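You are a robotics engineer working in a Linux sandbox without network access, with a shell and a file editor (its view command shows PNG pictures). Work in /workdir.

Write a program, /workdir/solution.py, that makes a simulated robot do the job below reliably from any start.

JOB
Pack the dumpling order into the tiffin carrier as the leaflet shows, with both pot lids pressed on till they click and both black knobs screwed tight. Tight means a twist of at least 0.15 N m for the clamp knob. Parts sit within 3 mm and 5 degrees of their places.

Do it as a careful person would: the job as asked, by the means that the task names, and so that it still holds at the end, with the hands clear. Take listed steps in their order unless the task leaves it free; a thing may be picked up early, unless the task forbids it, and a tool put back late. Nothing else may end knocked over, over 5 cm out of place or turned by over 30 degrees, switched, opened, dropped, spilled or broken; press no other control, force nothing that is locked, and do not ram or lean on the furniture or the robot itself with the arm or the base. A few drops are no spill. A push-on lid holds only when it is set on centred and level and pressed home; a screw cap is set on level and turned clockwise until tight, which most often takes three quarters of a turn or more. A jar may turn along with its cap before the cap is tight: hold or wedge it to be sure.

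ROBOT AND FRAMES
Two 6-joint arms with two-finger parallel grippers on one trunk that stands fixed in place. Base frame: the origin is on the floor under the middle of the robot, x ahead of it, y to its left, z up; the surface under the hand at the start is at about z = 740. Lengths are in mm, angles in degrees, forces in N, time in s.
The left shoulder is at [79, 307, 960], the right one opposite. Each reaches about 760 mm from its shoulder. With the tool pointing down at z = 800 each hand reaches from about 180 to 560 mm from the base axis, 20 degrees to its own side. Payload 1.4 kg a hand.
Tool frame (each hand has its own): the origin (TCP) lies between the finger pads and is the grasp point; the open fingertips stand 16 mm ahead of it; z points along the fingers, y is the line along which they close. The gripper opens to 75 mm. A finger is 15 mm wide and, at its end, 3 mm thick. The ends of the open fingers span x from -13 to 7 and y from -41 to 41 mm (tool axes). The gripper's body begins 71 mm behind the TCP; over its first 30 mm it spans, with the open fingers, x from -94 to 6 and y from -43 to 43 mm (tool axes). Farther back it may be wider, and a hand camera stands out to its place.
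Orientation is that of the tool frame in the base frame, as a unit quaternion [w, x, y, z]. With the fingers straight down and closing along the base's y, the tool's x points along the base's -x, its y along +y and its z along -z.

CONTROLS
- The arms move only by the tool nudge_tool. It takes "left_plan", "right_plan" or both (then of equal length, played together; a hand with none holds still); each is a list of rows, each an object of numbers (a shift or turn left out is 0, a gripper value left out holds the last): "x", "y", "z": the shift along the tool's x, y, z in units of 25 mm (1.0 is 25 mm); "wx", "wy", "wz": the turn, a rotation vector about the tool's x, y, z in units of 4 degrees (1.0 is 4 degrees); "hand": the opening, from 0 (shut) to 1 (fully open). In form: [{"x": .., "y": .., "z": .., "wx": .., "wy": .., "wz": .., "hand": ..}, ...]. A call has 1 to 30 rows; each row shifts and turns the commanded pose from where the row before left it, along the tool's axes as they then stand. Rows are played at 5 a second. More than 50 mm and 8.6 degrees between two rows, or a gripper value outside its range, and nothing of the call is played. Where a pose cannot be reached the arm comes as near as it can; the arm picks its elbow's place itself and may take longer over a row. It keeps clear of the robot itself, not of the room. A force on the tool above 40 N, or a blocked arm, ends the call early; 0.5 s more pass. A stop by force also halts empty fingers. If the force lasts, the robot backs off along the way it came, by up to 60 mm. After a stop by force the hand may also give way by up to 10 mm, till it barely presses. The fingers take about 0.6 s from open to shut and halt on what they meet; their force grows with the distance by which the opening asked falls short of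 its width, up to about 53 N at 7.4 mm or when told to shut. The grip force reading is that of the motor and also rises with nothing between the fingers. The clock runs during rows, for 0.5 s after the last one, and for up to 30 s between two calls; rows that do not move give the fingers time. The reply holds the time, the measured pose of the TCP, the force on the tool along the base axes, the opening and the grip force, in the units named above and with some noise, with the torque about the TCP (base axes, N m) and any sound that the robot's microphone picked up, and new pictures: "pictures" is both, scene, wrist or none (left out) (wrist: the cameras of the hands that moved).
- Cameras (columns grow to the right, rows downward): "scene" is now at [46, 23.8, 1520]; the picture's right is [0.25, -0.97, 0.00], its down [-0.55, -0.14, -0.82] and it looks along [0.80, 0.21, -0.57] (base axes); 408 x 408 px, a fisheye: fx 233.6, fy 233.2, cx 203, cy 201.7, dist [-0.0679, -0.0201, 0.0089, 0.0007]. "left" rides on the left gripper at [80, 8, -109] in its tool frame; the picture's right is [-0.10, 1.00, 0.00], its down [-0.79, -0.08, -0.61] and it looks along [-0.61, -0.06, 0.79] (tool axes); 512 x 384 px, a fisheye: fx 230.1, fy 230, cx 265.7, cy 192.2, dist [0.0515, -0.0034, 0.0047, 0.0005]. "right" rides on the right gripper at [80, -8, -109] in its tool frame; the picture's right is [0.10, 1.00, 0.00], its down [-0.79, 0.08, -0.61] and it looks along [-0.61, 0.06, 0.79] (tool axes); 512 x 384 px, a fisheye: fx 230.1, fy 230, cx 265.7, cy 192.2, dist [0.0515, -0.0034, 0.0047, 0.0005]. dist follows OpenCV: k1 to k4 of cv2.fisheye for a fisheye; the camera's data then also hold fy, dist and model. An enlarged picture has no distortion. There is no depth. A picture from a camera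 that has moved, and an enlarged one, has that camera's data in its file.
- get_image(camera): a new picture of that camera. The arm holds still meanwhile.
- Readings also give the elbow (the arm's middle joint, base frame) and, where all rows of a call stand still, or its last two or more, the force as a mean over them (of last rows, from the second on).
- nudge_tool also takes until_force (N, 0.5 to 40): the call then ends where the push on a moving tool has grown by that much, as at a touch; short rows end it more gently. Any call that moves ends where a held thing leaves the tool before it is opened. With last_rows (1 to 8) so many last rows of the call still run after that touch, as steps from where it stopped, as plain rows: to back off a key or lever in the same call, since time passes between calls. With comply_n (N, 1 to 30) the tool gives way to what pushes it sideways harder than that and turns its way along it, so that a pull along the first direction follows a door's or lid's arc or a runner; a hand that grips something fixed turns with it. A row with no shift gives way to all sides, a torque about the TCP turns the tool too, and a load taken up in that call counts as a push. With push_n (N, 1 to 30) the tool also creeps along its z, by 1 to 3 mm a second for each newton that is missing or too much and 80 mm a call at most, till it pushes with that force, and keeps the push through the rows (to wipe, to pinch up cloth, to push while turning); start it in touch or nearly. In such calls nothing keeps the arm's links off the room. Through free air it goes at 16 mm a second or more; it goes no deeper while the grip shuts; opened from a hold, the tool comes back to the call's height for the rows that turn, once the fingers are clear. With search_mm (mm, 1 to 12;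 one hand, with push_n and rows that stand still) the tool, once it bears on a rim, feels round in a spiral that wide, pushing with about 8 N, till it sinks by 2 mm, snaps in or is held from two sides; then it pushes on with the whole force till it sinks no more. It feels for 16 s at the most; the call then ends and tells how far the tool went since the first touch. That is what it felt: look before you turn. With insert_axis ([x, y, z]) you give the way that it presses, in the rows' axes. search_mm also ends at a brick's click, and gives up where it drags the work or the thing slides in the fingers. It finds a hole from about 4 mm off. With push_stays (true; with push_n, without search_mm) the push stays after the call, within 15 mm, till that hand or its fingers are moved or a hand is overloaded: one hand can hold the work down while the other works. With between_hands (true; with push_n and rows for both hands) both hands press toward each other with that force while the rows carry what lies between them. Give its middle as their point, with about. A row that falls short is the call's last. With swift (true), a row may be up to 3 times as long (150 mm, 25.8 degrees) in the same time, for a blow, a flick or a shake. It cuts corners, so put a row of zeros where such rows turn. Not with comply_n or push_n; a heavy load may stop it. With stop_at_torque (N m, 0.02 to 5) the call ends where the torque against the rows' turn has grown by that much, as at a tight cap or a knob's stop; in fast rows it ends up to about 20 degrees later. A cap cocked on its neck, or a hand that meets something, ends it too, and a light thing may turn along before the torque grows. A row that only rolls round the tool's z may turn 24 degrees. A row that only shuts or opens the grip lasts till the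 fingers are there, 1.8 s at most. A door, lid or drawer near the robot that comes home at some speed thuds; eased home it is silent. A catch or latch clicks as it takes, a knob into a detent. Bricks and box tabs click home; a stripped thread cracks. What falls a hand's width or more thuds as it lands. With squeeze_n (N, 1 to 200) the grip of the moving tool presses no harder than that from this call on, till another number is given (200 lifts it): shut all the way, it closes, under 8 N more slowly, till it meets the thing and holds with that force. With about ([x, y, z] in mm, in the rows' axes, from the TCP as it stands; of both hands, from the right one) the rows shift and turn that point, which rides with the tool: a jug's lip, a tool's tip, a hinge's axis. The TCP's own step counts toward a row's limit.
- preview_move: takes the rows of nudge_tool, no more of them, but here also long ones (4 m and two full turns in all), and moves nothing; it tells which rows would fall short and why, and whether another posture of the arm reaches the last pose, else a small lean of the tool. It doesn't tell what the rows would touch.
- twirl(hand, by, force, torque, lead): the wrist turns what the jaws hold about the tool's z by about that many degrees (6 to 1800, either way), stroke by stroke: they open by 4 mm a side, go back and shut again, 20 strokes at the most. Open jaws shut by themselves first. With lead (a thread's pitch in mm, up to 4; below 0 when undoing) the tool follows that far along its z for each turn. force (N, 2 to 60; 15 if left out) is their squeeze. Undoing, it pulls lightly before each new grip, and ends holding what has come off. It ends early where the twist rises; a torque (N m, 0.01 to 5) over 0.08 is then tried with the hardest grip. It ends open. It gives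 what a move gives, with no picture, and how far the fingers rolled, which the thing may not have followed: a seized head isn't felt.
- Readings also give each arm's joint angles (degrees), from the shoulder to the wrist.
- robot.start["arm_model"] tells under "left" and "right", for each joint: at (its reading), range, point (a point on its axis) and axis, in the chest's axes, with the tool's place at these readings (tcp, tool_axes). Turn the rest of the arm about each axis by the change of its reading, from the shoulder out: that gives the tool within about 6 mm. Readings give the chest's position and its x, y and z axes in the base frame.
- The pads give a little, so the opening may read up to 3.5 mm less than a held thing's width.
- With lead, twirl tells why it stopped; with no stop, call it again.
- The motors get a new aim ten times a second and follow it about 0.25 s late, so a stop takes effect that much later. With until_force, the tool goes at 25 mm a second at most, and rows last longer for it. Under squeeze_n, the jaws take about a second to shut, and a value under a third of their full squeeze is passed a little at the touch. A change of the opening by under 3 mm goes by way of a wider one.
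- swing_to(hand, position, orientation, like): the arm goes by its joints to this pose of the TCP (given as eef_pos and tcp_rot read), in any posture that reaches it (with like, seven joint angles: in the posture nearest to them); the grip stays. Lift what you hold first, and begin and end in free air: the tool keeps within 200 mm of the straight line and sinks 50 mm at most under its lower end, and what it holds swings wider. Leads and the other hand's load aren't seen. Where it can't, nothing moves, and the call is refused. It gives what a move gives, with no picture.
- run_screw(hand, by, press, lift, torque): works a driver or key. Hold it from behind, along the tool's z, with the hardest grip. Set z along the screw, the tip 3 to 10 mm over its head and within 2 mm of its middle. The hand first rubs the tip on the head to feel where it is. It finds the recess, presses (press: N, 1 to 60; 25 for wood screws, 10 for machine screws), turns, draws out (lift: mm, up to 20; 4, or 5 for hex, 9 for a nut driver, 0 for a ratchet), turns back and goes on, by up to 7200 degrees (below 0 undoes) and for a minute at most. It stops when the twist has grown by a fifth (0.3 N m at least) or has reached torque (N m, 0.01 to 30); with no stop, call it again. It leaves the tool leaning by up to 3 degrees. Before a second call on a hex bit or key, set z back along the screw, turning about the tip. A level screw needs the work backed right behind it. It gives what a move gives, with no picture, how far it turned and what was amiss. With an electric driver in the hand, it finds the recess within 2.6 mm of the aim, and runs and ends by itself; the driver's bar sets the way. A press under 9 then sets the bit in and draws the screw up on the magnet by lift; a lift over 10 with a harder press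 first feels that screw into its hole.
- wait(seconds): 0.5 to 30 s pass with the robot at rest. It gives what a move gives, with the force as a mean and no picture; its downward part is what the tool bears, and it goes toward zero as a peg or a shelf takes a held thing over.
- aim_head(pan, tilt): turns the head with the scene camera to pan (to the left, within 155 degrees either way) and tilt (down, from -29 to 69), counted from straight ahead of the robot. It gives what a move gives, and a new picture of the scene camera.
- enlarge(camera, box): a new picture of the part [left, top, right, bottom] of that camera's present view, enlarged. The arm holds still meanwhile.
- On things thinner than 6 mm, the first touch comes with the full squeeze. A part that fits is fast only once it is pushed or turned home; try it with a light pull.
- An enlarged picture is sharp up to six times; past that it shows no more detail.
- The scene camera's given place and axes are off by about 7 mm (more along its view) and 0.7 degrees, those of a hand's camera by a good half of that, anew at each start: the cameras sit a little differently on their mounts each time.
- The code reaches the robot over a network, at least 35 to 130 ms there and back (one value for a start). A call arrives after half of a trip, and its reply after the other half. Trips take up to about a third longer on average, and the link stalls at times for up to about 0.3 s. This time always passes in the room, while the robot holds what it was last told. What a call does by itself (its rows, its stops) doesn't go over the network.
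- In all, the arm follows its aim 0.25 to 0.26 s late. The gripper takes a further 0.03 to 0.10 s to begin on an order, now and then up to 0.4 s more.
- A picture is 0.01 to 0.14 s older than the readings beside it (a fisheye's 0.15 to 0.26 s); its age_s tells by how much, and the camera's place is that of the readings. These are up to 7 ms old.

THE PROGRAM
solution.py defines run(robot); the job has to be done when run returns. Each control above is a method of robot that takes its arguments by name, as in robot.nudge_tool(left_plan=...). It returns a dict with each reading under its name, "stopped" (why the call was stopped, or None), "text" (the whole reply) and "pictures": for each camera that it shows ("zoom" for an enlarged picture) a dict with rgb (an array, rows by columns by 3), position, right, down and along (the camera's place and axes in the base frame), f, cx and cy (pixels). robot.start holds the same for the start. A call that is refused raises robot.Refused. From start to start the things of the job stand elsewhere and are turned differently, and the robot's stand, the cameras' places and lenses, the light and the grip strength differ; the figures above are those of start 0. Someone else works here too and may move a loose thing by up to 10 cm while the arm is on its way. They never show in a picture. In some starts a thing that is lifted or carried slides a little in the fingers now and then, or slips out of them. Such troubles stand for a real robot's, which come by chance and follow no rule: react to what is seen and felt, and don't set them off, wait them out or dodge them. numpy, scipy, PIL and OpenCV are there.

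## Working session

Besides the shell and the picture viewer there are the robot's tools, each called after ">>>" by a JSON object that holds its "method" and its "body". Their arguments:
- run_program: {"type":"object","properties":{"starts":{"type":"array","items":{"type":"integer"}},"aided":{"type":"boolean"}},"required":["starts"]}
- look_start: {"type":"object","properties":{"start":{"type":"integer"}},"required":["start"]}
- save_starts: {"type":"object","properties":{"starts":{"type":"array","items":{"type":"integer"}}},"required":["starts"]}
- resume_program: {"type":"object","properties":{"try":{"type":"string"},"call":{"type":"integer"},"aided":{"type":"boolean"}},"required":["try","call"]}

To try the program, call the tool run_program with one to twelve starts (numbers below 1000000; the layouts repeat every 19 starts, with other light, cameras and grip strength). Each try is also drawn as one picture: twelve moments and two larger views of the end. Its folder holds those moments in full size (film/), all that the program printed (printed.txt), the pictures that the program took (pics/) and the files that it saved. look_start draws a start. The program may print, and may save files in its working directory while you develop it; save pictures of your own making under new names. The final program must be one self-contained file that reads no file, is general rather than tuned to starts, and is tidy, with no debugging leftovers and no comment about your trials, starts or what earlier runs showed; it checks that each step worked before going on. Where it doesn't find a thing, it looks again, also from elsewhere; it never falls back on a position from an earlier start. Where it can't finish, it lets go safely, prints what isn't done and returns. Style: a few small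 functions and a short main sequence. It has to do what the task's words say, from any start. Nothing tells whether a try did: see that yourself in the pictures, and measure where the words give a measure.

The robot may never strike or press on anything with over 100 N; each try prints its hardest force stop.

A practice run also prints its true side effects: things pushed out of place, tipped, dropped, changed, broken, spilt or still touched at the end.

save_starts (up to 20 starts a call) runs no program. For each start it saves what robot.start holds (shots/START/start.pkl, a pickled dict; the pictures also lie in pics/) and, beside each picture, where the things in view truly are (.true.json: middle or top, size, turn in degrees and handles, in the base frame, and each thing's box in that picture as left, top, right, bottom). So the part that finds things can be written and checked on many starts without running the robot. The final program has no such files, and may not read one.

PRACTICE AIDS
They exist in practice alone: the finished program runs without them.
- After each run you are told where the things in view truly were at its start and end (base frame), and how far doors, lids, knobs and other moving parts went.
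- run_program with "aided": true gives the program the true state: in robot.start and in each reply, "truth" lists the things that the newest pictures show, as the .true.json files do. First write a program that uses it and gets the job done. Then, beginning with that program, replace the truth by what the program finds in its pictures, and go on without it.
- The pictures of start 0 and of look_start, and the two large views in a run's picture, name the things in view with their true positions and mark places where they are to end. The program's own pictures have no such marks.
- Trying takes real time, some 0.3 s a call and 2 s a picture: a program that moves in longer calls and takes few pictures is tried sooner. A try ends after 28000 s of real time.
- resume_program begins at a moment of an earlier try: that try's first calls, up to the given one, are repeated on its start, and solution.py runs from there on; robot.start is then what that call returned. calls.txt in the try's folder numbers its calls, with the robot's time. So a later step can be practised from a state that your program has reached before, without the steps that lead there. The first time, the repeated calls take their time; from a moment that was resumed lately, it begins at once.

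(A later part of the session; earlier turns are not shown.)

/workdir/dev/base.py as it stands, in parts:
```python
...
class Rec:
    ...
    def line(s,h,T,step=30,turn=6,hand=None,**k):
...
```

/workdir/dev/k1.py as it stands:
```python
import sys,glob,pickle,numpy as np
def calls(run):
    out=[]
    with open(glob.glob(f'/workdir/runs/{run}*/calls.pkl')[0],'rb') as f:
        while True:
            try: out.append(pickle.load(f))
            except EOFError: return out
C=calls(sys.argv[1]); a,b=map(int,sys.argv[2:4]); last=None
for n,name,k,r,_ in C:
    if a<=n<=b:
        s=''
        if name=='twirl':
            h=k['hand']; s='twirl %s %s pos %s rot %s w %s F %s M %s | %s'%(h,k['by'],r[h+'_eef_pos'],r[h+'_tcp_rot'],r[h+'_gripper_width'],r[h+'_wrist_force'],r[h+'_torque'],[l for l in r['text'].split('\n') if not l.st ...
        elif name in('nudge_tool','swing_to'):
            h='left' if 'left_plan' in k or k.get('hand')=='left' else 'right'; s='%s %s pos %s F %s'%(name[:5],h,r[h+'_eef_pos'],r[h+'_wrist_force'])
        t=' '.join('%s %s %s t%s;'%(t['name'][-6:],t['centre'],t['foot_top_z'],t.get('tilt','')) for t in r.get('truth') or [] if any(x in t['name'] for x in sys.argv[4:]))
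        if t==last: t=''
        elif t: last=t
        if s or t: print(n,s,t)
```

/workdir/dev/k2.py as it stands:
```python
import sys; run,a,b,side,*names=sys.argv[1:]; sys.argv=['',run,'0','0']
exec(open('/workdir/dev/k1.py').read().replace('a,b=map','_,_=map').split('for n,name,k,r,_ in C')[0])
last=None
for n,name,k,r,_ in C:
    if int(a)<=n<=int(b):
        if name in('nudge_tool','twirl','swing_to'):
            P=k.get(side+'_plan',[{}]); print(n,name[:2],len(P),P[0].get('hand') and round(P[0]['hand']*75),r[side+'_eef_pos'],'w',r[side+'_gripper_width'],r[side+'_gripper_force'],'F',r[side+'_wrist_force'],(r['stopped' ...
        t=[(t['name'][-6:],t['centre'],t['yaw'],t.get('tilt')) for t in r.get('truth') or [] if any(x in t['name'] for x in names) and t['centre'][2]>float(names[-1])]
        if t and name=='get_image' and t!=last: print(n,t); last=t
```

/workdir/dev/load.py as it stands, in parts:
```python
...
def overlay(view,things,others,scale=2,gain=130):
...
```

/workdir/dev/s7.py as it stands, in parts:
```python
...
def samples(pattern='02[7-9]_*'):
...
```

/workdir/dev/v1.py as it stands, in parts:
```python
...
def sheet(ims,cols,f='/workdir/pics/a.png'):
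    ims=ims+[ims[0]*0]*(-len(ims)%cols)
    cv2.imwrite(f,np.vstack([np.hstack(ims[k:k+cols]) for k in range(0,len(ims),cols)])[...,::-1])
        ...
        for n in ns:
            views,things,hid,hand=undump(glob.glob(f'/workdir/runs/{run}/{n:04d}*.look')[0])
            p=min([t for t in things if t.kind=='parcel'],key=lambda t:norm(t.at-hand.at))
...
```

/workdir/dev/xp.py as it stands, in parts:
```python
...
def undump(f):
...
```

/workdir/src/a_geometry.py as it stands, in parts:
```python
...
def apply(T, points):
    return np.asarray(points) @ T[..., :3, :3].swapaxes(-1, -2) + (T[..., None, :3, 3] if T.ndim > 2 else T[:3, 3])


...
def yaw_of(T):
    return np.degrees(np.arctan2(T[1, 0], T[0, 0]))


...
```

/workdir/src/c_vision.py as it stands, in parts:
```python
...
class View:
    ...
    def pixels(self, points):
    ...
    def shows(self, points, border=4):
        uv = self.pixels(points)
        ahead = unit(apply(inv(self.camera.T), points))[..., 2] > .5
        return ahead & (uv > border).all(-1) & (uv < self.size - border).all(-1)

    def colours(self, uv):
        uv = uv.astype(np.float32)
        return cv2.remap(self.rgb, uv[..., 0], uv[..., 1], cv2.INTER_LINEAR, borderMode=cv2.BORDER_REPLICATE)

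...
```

View /workdir/pics/a.png

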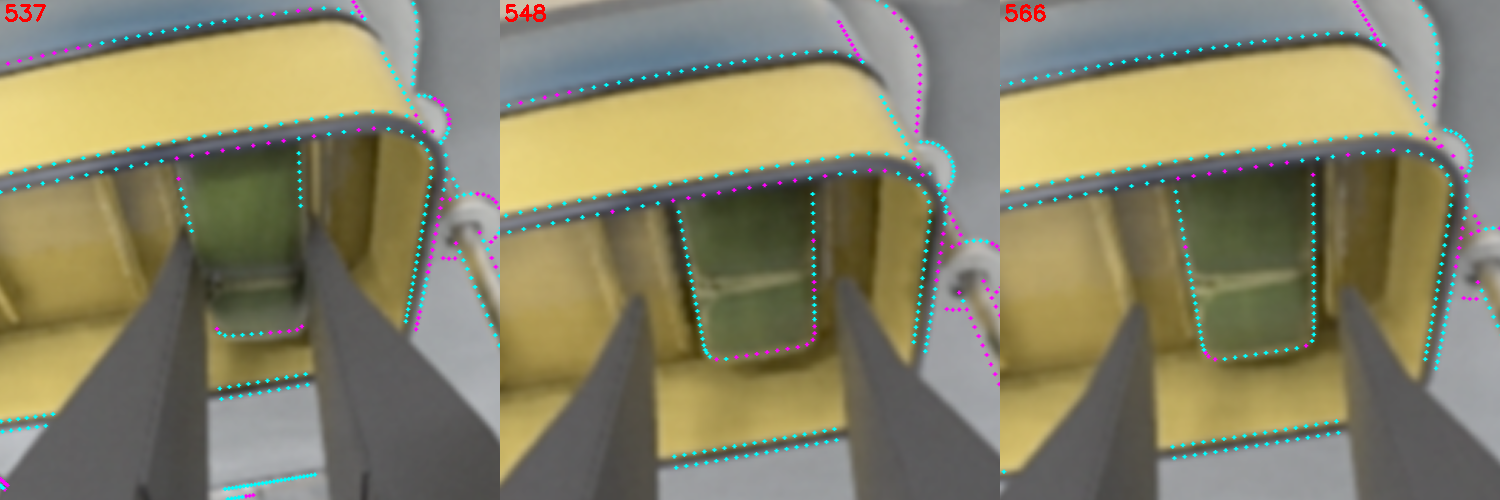

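```bash
cd /workdir/dev; export OMP_NUM_THREADS=1 OPENBLAS_NUM_THREADS=1; cat > u2.py <<'E'
from s7 import *
ims=[]
for run,n,views,things,hid,hand,p,tin,true,tp in samples():
    if (run,n) in (('start20',235),('start21',571),('start20',415),('start21',690)):
        X,Y=np.meshgrid(np.arange(-85,85,.1),np.arange(-42,42,.1)); P=apply(tin.T,np.dstack([X,Y,X*0+6.5]))
        im=np.zeros(X.shape+(3,),np.float32)
        for v in (views[0],views[1]):
            c=v.colours(v.pixels(P)); m=v.shows(P,0); im[m]=c[m]
        im=np.clip(255*(im*.9)**.75,0,255).astype(np.uint8)
        for x in range(-80,81,10): cv2.line(im,(850+x*10,410),(850+x*10,430),(255,0,0),1); cv2.putText(im,str(x),(835+x*10,450),0,.6,(255,0,0),1)
        ims.append(cv2.resize(im,None,fx=.6,fy=.6,interpolation=cv2.INTER_AREA))
sheet(ims,2)
E
python3 u2.py; awk '/^== step 14/{p=1} /^== step 16/{p=0} p' ../runs/027_start21/log.txt | cut -c1-150 | grep -v "^    arrive" | head -90
```

```text
== step 14 cover 0 [823] t=1348
-- pick cover [656.5 -278.8 740.0 95.8] right cost 5.4 tilt 38 [6.8 -0.0 21.4]
[825] reach_for_see 0.62 r [-1.0 0.5 -1.5 0.2 0.6 -0.0] | cover 0.62 [2.2 -1.1 0.0 -0.0 -0.0 -0.0]
[827] reach_for_see 0.64 r [0.1 0.0 0.2 -0.1 0.0 0.0] | cover 0.64 [-0.1 -0.1 -0.0 0.0 -0.0 -0.0]
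[831] pick_up_check_held 0.50 r [0.0 0.0 0.0 0.0 0.0 0.0] | pads 0.50 [3.6 -0.2 -0.6 -0.3 38.1 -1.1]
   width 23.1
[834] align_check_held 0.72 r [-0.3 1.0 1.8 0.1 -0.1 -0.9] | pads 0.57 [4.1 -0.3 -0.7 -0.3 38.0 -1.2]
[842] align_check_held 0.56 r [-0.1 1.1 -0.6 -0.5 -0.1 0.2] | pads 0.48 [4.1 0.2 -1.5 0.1 38.4 -1.1]
[848] align_check_held 0.56 r [-0.1 0.1 -0.2 -0.1 -0.1 0.1] | pads 0.47 [5.0 0.2 -1.9 0.2 37.9 -1.3]
[856] align_check_held 0.56 r [-0.4 0.6 -0.0 0.1 0.0 0.1] | pads 0.46 [5.1 0.1 -1.9 0.2 37.8 -1.2]
[863] align_check_held 0.56 r [0.4 -0.3 0.1 -0.2 -0.0 -0.2] | pads 0.48 [4.9 0.2 -1.5 0.2 37.8 -1.0]
[870] thread_check_held 0.55 r [0.2 -0.2 -0.1 0.3 0.2 0.1] | pads 0.47 [4.2 0.4 -1.6 0.6 37.8 -1.1]
[872] align_check_held 0.73 r [-1.1 0.7 0.2 0.1 0.1 0.0] | pads 0.57 [3.9 0.4 -0.9 0.6 37.9 -1.1]
[878] align_check_held 0.57 r [0.7 -0.4 -0.2 -0.3 -0.2 0.1] | pads 0.48 [4.3 0.6 -1.5 0.7 37.7 -1.1] LOW lid 0.00/26
[886] align_check_held 0.55 r [-1.2 1.0 -0.0 0.0 0.0 0.2] | pads 0.46 [4.2 0.5 -1.4 0.7 37.7 -1.1] LOW lid 0.23/47
[894] align_check_held 0.55 r [-0.0 0.4 -0.2 -0.0 -0.1 -0.0] | pads 0.45 [4.3 0.4 -1.5 0.6 37.7 -1.0] LOW lid 0.20/44
[899] align_check_held 0.55 r [-0.3 -0.2 0.0 0.1 0.1 0.2] | pads 0.45 [4.3 0.4 -1.6 0.6 37.7 -0.9]
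[906] thread_check_held 0.56 r [1.5 -1.5 0.4 -0.0 0.0 -0.3] | pads 0.48 [4.2 0.5 -1.5 0.7 37.4 -0.8] LOW lid 0.00/26
[908] align_check_held 0.78 r [-0.1 0.0 -0.3 -0.0 0.1 -0.1] | pads 0.79 [-5.7 0.4 6.2 0.4 37.7 -0.5]
[914] align_check_held 0.64 r [0.2 0.1 -0.1 -0.0 -0.2 0.1] | pads 0.70 [-5.7 0.5 5.6 0.4 37.6 -0.6]
[919] thread_check_held 0.63 r [-0.2 -0.6 0.1 0.4 0.1 0.2] | pads 0.69 [-5.7 0.5 5.8 0.4 37.8 -0.4]
[921] thread_check_held 0.74 r [0.7 0.9 0.6 0.0 0.1 -0.2] | pads 0.74 [-5.9 0.2 6.5 0.3 37.6 -0.5]
    let go [922] hand [370.9 -17.1 878.9] F [-0.6, -0.8, 2.4] M [-0.01, 0.04, 0.0] w 23.0 [1.4 -0.8 116.1] tilt 0.6
[927] ih2_is_home 0.74 r [-1.6 1.0 -0.6 -0.9 -0.4 0.6] | cover 0.91 [-0.1 -0.3 0.3 -0.7 -0.0 0.5]
-- home cover True
-- lies cover [0.0 0.0 115.0 180.0] world [370.1 -2.5 855.0 -90.4]
== step 15 handle 0 [927] t=1468
-- pick handle [685.2 -24.5 740.0 85.6] right cost 1.7 tilt 50 [-1.0 2.9 38.6]
[929] reach_for_see 0.96 r [0.3 0.2 -1.8 -0.1 0.1 0.2] | handle 0.96 [-0.9 -0.6 0.0 -0.0 -0.0 -0.6]
[932] reach_for_see 0.95 r [0.0 0.1 0.2 -0.0 0.1 0.1] | handle 0.95 [-0.0 -0.2 -0.0 0.0 -0.0 -0.2]
[938] pick_up_check_held 0.71 r [0.0 0.0 0.0 0.0 0.0 0.0] | pads 0.71 [-3.3 0.2 0.3 -0.1 17.5 -0.4]
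   width 14.4
[940] align_check_held 0.78 r [0.3 -0.9 -0.3 -0.2 -0.3 0.1] | pads 0.84 [-3.8 0.6 -1.7 -0.3 18.0 -1.3]
[948] align_check_held 0.75 r [0.5 -0.2 1.1 0.0 -0.1 -0.1] | pads 0.69 [-4.3 0.2 -1.4 -0.2 19.5 -1.4]
[956] align_check_held 0.74 r [-0.2 0.5 -0.6 0.0 0.2 0.1] | pads 0.68 [-3.0 0.3 -1.6 0.3 17.4 -0.8]
[963] align_check_held 0.73 r [-0.3 -0.2 0.7 -0.1 -0.3 0.1] | pads 0.54 [-2.8 0.2 -0.4 0.7 16.2 -0.4]
[970] align_check_held 0.72 r [-0.2 -0.7 0.0 0.1 -0.2 0.0] | pads 0.52 [-1.9 0.3 -0.3 0.7 14.5 -0.1]
[981] thread_check_held 0.76 r [0.5 0.0 -1.1 0.0 0.3 -0.1] | pads 0.70 [-4.4 1.1 -1.4 0.1 18.6 -1.5]
[983] align_check_held 0.81 r [-0.7 0.1 0.1 0.2 0.2 0.2] | pads 0.71 [-4.1 0.9 -2.2 -0.1 19.5 -2.1]
[991] align_check_held 0.75 r [1.0 -0.2 0.6 -0.3 -0.0 -0.1] | pads 0.68 [-3.8 0.6 -1.4 -0.1 18.5 -1.3]
[999] align_check_held 0.76 r [0.0 -0.3 0.2 0.0 -0.3 -0.0] | pads 0.71 [-4.2 0.5 -1.4 -0.1 19.4 -1.5]
[1007] align_check_held 0.74 r [0.0 0.6 -0.3 -0.2 0.1 -0.0] | pads 0.65 [-2.9 0.3 -1.8 0.0 18.0 -0.9]
[1015] align_check_held 0.69 r [0.1 -0.2 -0.8 0.2 0.1 0.2] | pads 0.52 [-2.9 0.3 -1.7 0.2 18.2 -0.8]
[1026] thread_check_held 0.74 r [-0.3 0.3 0.4 0.2 0.3 -0.0] | pads 0.70 [-4.0 -0.4 -8.7 0.4 18.4 -0.3]
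[1028] align_check_held 0.73 r [-1.7 1.4 -0.4 -0.3 -0.3 0.3] | pads 0.61 [-0.6 -0.4 -2.5 0.5 19.6 0.2]
[1036] align_check_held 0.70 r [-0.0 0.3 -0.7 -0.1 -0.1 -0.0] | pads 0.52 [-1.2 0.2 -1.8 -0.0 18.4 0.1]
[1044] align_check_held 0.70 r [-0.2 -0.3 0.2 0.1 0.0 -0.0] | pads 0.50 [-1.3 0.2 -1.8 -0.3 18.4 0.1]
[1052] align_check_held 0.73 r [0.5 -0.4 1.0 -0.1 -0.1 -0.0] | pads 0.62 [-1.6 0.1 -1.5 0.0 19.0 -0.4]
[1059] align_check_held 0.69 r [-0.2 0.2 -0.9 0.0 0.1 0.0] | pads 0.53 [-1.3 0.2 -1.8 -0.3 18.4 0.1]
[1066] thread_check_held 0.73 r [1.3 -0.7 -0.7 -0.3 0.2 0.0] | pads 0.56 [-3.8 0.4 -0.5 -0.7 21.0 0.0]
    let go [1067] hand [368.9 -7.6 909.4] F [-1.7, 0.7, 1.8] M [-0.2, 0.08, -0.19] w 14.4 [-0.7 -0.5 131.7] tilt 0.5
[1072] ih2_is_home 0.65 r [0.4 -0.8 0.9 0.3 -0.0 -0.1] | handle 0.62 [-1.8 1.9 -0.7 -0.6 0.3 -0.5]
-- home handle True
-- lies handle [0.0 0.0 129.0 0.0] world [370.1 -2.7 869.0 89.9]
```

View /workdir/pics/a.png

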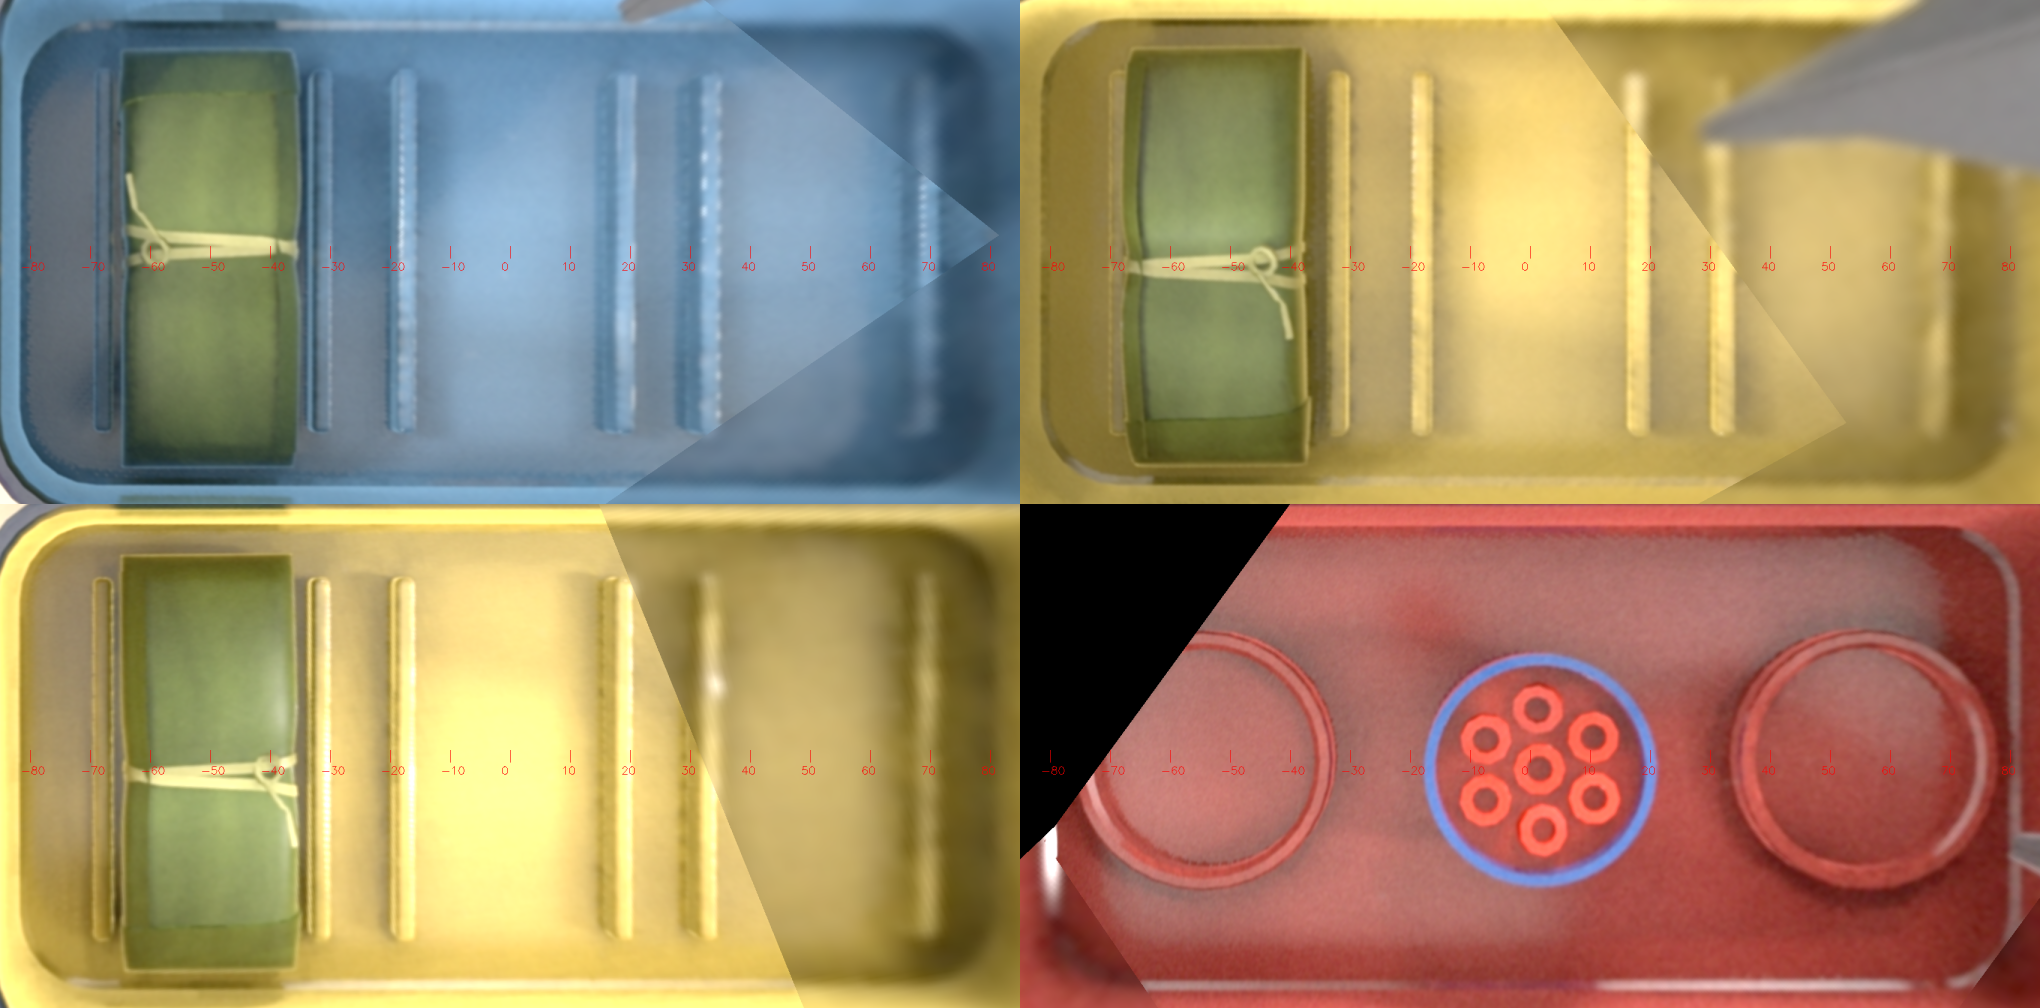

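```bash
cd /workdir/dev; export OMP_NUM_THREADS=1 OPENBLAS_NUM_THREADS=1; python3 k2.py 027_start21 823 842 right cover 700 2>&1 | cut -c1-150 | head -30; cat > u3.py <<'E'
from v1 import *
ims=[]; run=sys.argv[1]; kind=sys.argv[2]; size=float(sys.argv[3]); cols=int(sys.argv[4])
for n in map(int,sys.argv[5:]):
    views,things,hid,hand=undump(glob.glob(f'/workdir/runs/{run}/{n:04d}*.look')[0])
    p=min([t for t in things if t.kind==kind],key=lambda t:norm(t.at-hand.at)); print(n,fmt([*p.at,yaw_of(p.T)]))
    for v in views:
        im=overlay(v,things,hid,1.3); im=cv2.resize(im,(int(im.shape[1]*500/im.shape[0]),500)); im=np.pad(im,((0,0),(0,667-im.shape[1]),(0,0))); cv2.putText(im,str(n),(4,20),0,.7,(255,0,0),2); ims.append(im)
sheet(ims,cols)
E
python3 u3.py 027_start21 cover 0 3 827 831 834 842 908
```

```text
823 nu 6 None [368.5, -57.5, 889.0] w 49.9 0.1 F [-0.2, 0.2, -0.6]  
824 nu 25 52 [633.7, -259.6, 789.8] w 51.7 0.0 F [-1.4, -1.2, 0.5]  
825 [(' cover', [655.0, -284.0, 747.0], -84.0, 0)]
826 nu 6 None [640.3, -263.2, 786.7] w 51.7 0.0 F [-0.9, -0.3, 0.3]  
828 nu 6 None [651.4, -275.4, 767.1] w 51.7 0.1 F [-2.1, 0.3, 0.9]  
829 nu 2 0.0 [653.5, -276.2, 767.8] w 23.1 48.1 F [1.6, 0.5, 1.2]  
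830 nu 6 None [647.5, -276.3, 792.0] w 23.1 47.9 F [0.3, 0.7, -0.8]  
831 [(' cover', [658.0, -291.0, 770.0], -48.0, 2)]
832 nu 30 None [444.1, -65.2, 936.8] w 23.1 47.5 F [-0.4, 0.1, -2.9]  
833 nu 16 None [366.5, -3.9, 924.9] w 23.1 47.5 F [0.3, 0.2, -0.9]  
834 [(' cover', [365.0, 6.0, 908.0], 88.0, 1)]
835 nu 6 None [368.1, -3.5, 916.2] w 23.1 47.7 F [-0.4, 0.2, 0.3]  
836 nu 6 None [369.2, -2.5, 916.1] w 23.1 47.4 F [0.6, 0.7, -0.1]  
837 nu 6 None [370.0, -1.4, 916.9] w 23.1 47.6 F [1.3, 0.5, -0.4]  
838 nu 6 None [370.6, -2.5, 917.6] w 23.1 47.1 F [-0.4, 0.2, -0.9]  
839 [(' cover', [369.0, 7.0, 901.0], 90.0, 1)]
827 [658.7 -280.0 740.0 95.8]
831 [653.4 -278.2 764.4 132.1]
834 [366.2 -4.2 902.2 -91.8]
842 [369.8 -2.7 895.0 -90.5]
908 [373.3 16.7 905.6 -90.3]
```

View /workdir/pics/a.png

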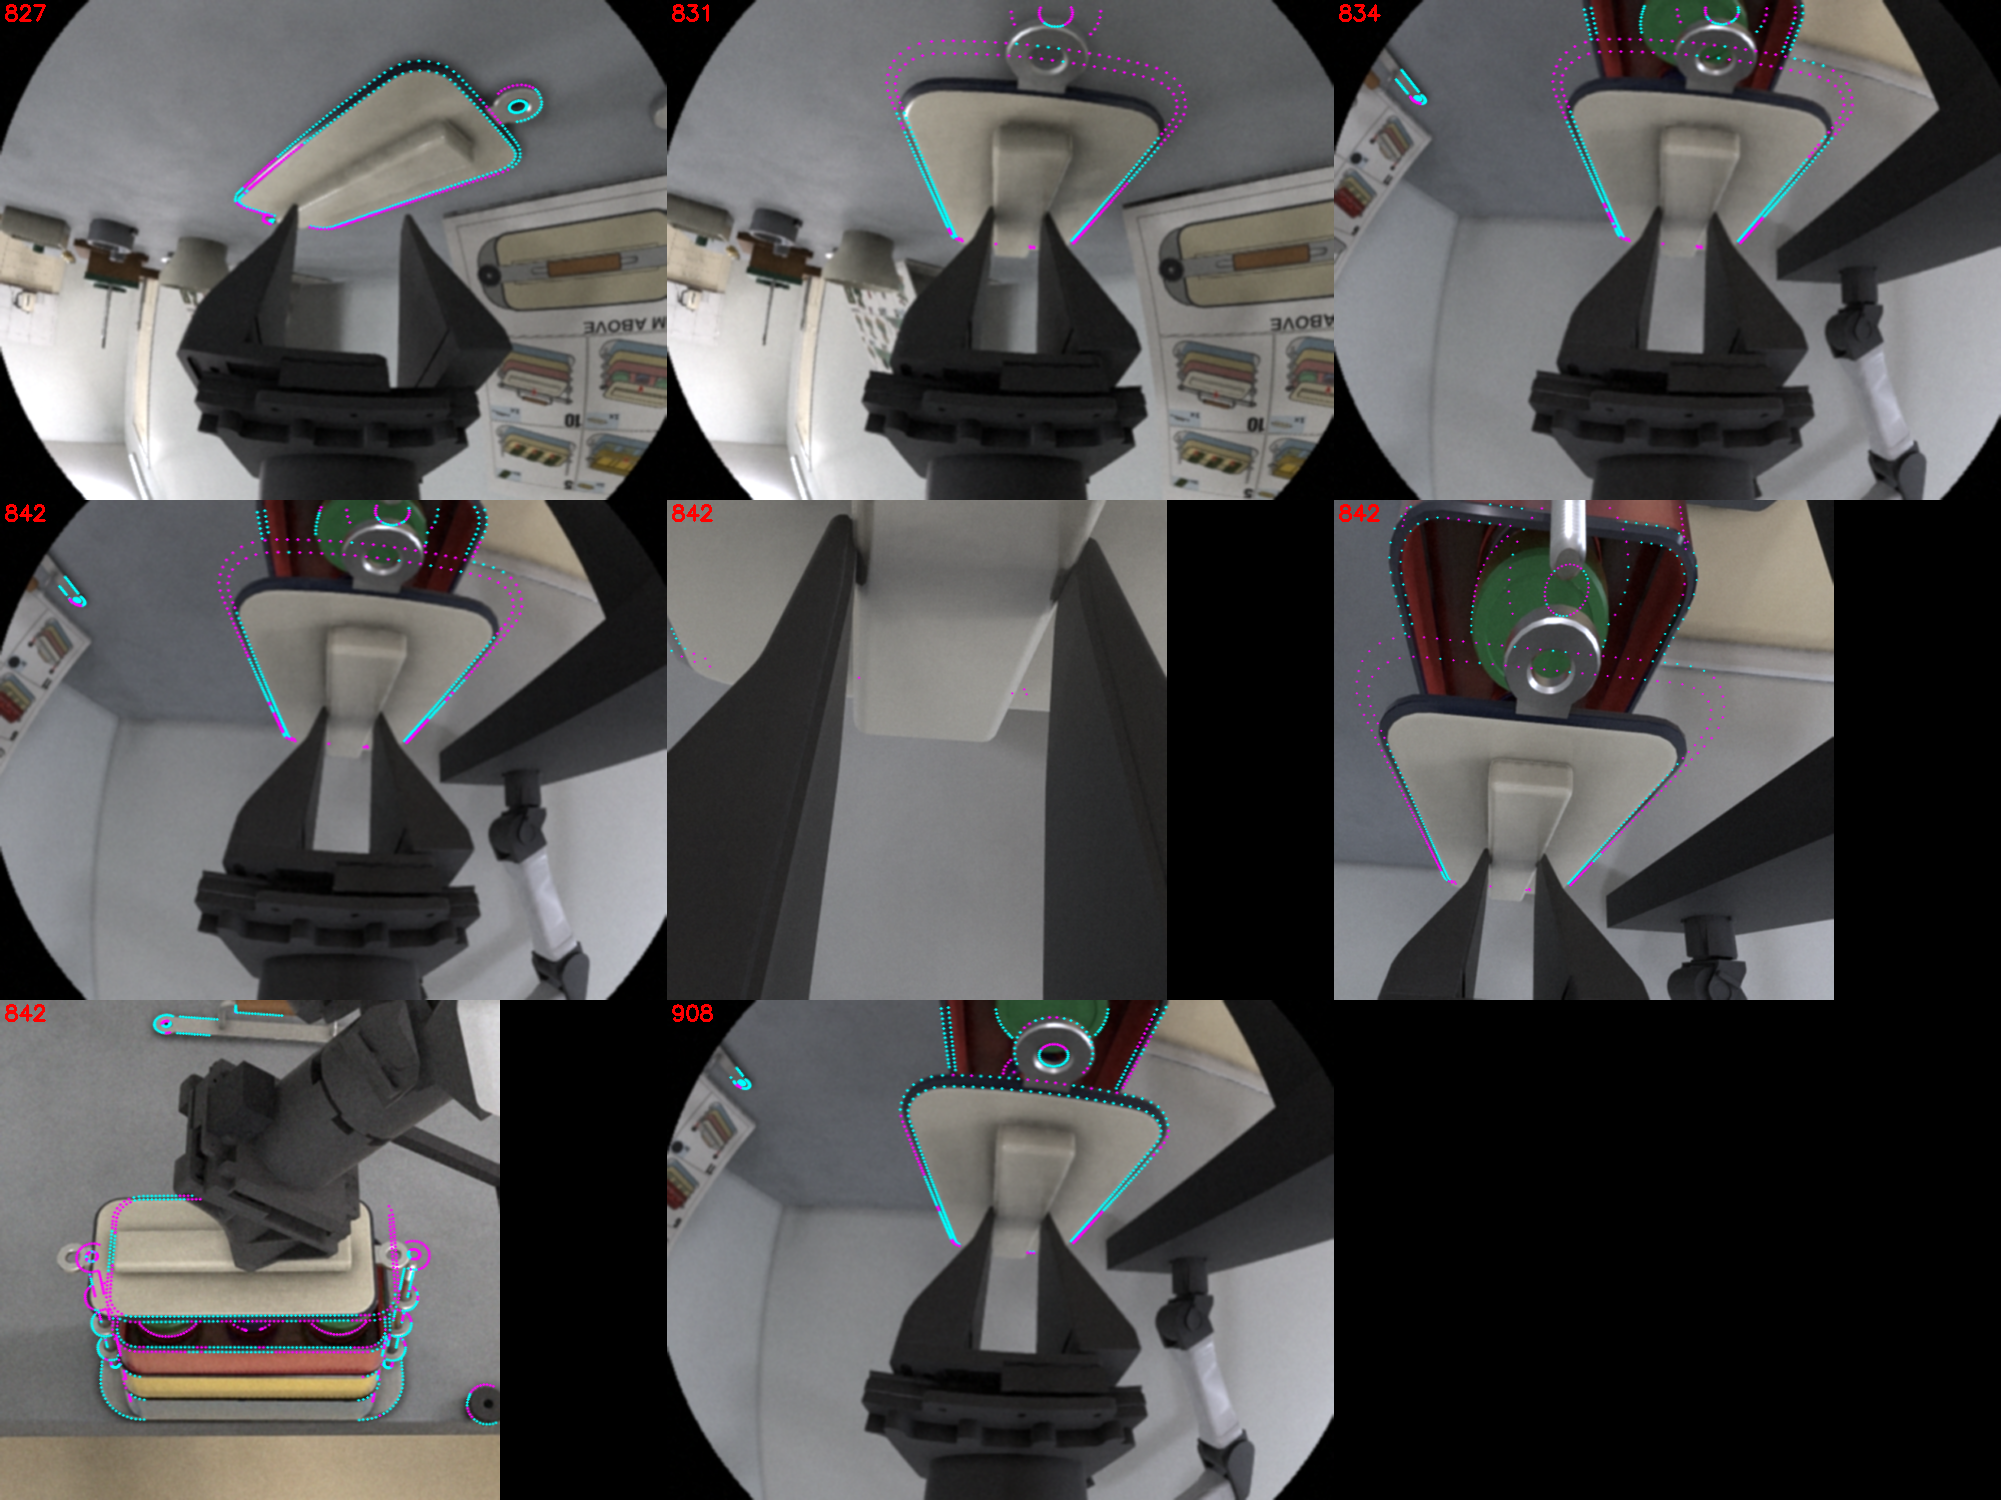

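```bash
cd /workdir/dev; export OMP_NUM_THREADS=1 OPENBLAS_NUM_THREADS=1; python3 k2.py 027_start21 938 1072 right handle 700 2>&1 | grep handle | cut -c1-100 | tr '\n' ' '; python3 u3.py 027_start21 handle 0 4 948 970 1066; awk '/^\[94[0-9]\]/{p=1} /^\[98[0-9]\]/{p=0} p' ../runs/027_start21/log.txt | cut -c1-150
```

```text
938 [('handle', [674.0, -33.0, 772.0], -95.0, 3)] 940 [('handle', [372.0, -3.0, 934.0], -89.0, 2)] 945 [('handle', [372.0, -6.0, 918.0], -89.0, 3)] 953 [('handle', [372.0, -6.0, 919.0], -88.0, 4)] 960 [('handle', [371.0, -5.0, 917.0], -89.0, 3)] 967 [('handle', [370.0, -6.0, 917.0], -89.0, 2)] 978 [('handle', [370.0, -4.0, 901.0], -90.0, 2)] 983 [('handle', [370.0, -1.0, 916.0], -90.0, 3)] 988 [('handle', [375.0, -5.0, 920.0], -88.0, 5)] 996 [('handle', [372.0, -7.0, 918.0], -88.0, 3)] 1004 [('handle', [372.0, -5.0, 919.0], -89.0, 4)] 1012 [('handle', [371.0, -4.0, 917.0], -89.0, 3)] 1023 [('handle', [371.0, -5.0, 909.0], -91.0, 3)] 1028 [('handle', [370.0, -3.0, 924.0], -90.0, 3)] 1033 [('handle', [370.0, -3.0, 917.0], -89.0, 3)] 1041 [('handle', [371.0, -5.0, 918.0], -90.0, 3)] 1049 [('handle', [371.0, -5.0, 918.0], -90.0, 2)] 1056 [('handle', [370.0, -4.0, 918.0], -90.0, 3)] 1063 [('handle', [371.0, -5.0, 903.0], -90.0, 3)] 1070 [('handle', [368.0, -6.0, 891.0], -90.0, 0)] 948 [370.8 -3.2 897.1 88.3]
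970 [370.2 -3.0 895.2 91.0]
1066 [369.9 -2.2 879.1 88.1]
[940] align_check_held 0.78 r [0.3 -0.9 -0.3 -0.2 -0.3 0.1] | pads 0.84 [-3.8 0.6 -1.7 -0.3 18.0 -1.3]
    arrive 4 miss 0.8 [-0.4 -0.3 0.3 -0.1 0.2 -0.1]
[948] align_check_held 0.75 r [0.5 -0.2 1.1 0.0 -0.1 -0.1] | pads 0.69 [-4.3 0.2 -1.4 -0.2 19.5 -1.4]
    arrive 4 miss 2.2 [1.0 -0.8 2.8 -0.2 -0.4 -0.2]
[956] align_check_held 0.74 r [-0.2 0.5 -0.6 0.0 0.2 0.1] | pads 0.68 [-3.0 0.3 -1.6 0.3 17.4 -0.8]
    arrive 3 miss 0.7 
[963] align_check_held 0.73 r [-0.3 -0.2 0.7 -0.1 -0.3 0.1] | pads 0.54 [-2.8 0.2 -0.4 0.7 16.2 -0.4]
    arrive 3 miss 0.3 
[970] align_check_held 0.72 r [-0.2 -0.7 0.0 0.1 -0.2 0.0] | pads 0.52 [-1.9 0.3 -0.3 0.7 14.5 -0.1]
    arrive 4 miss 1.3 [-0.6 0.9 -1.4 -0.2 0.0 -0.1]
```

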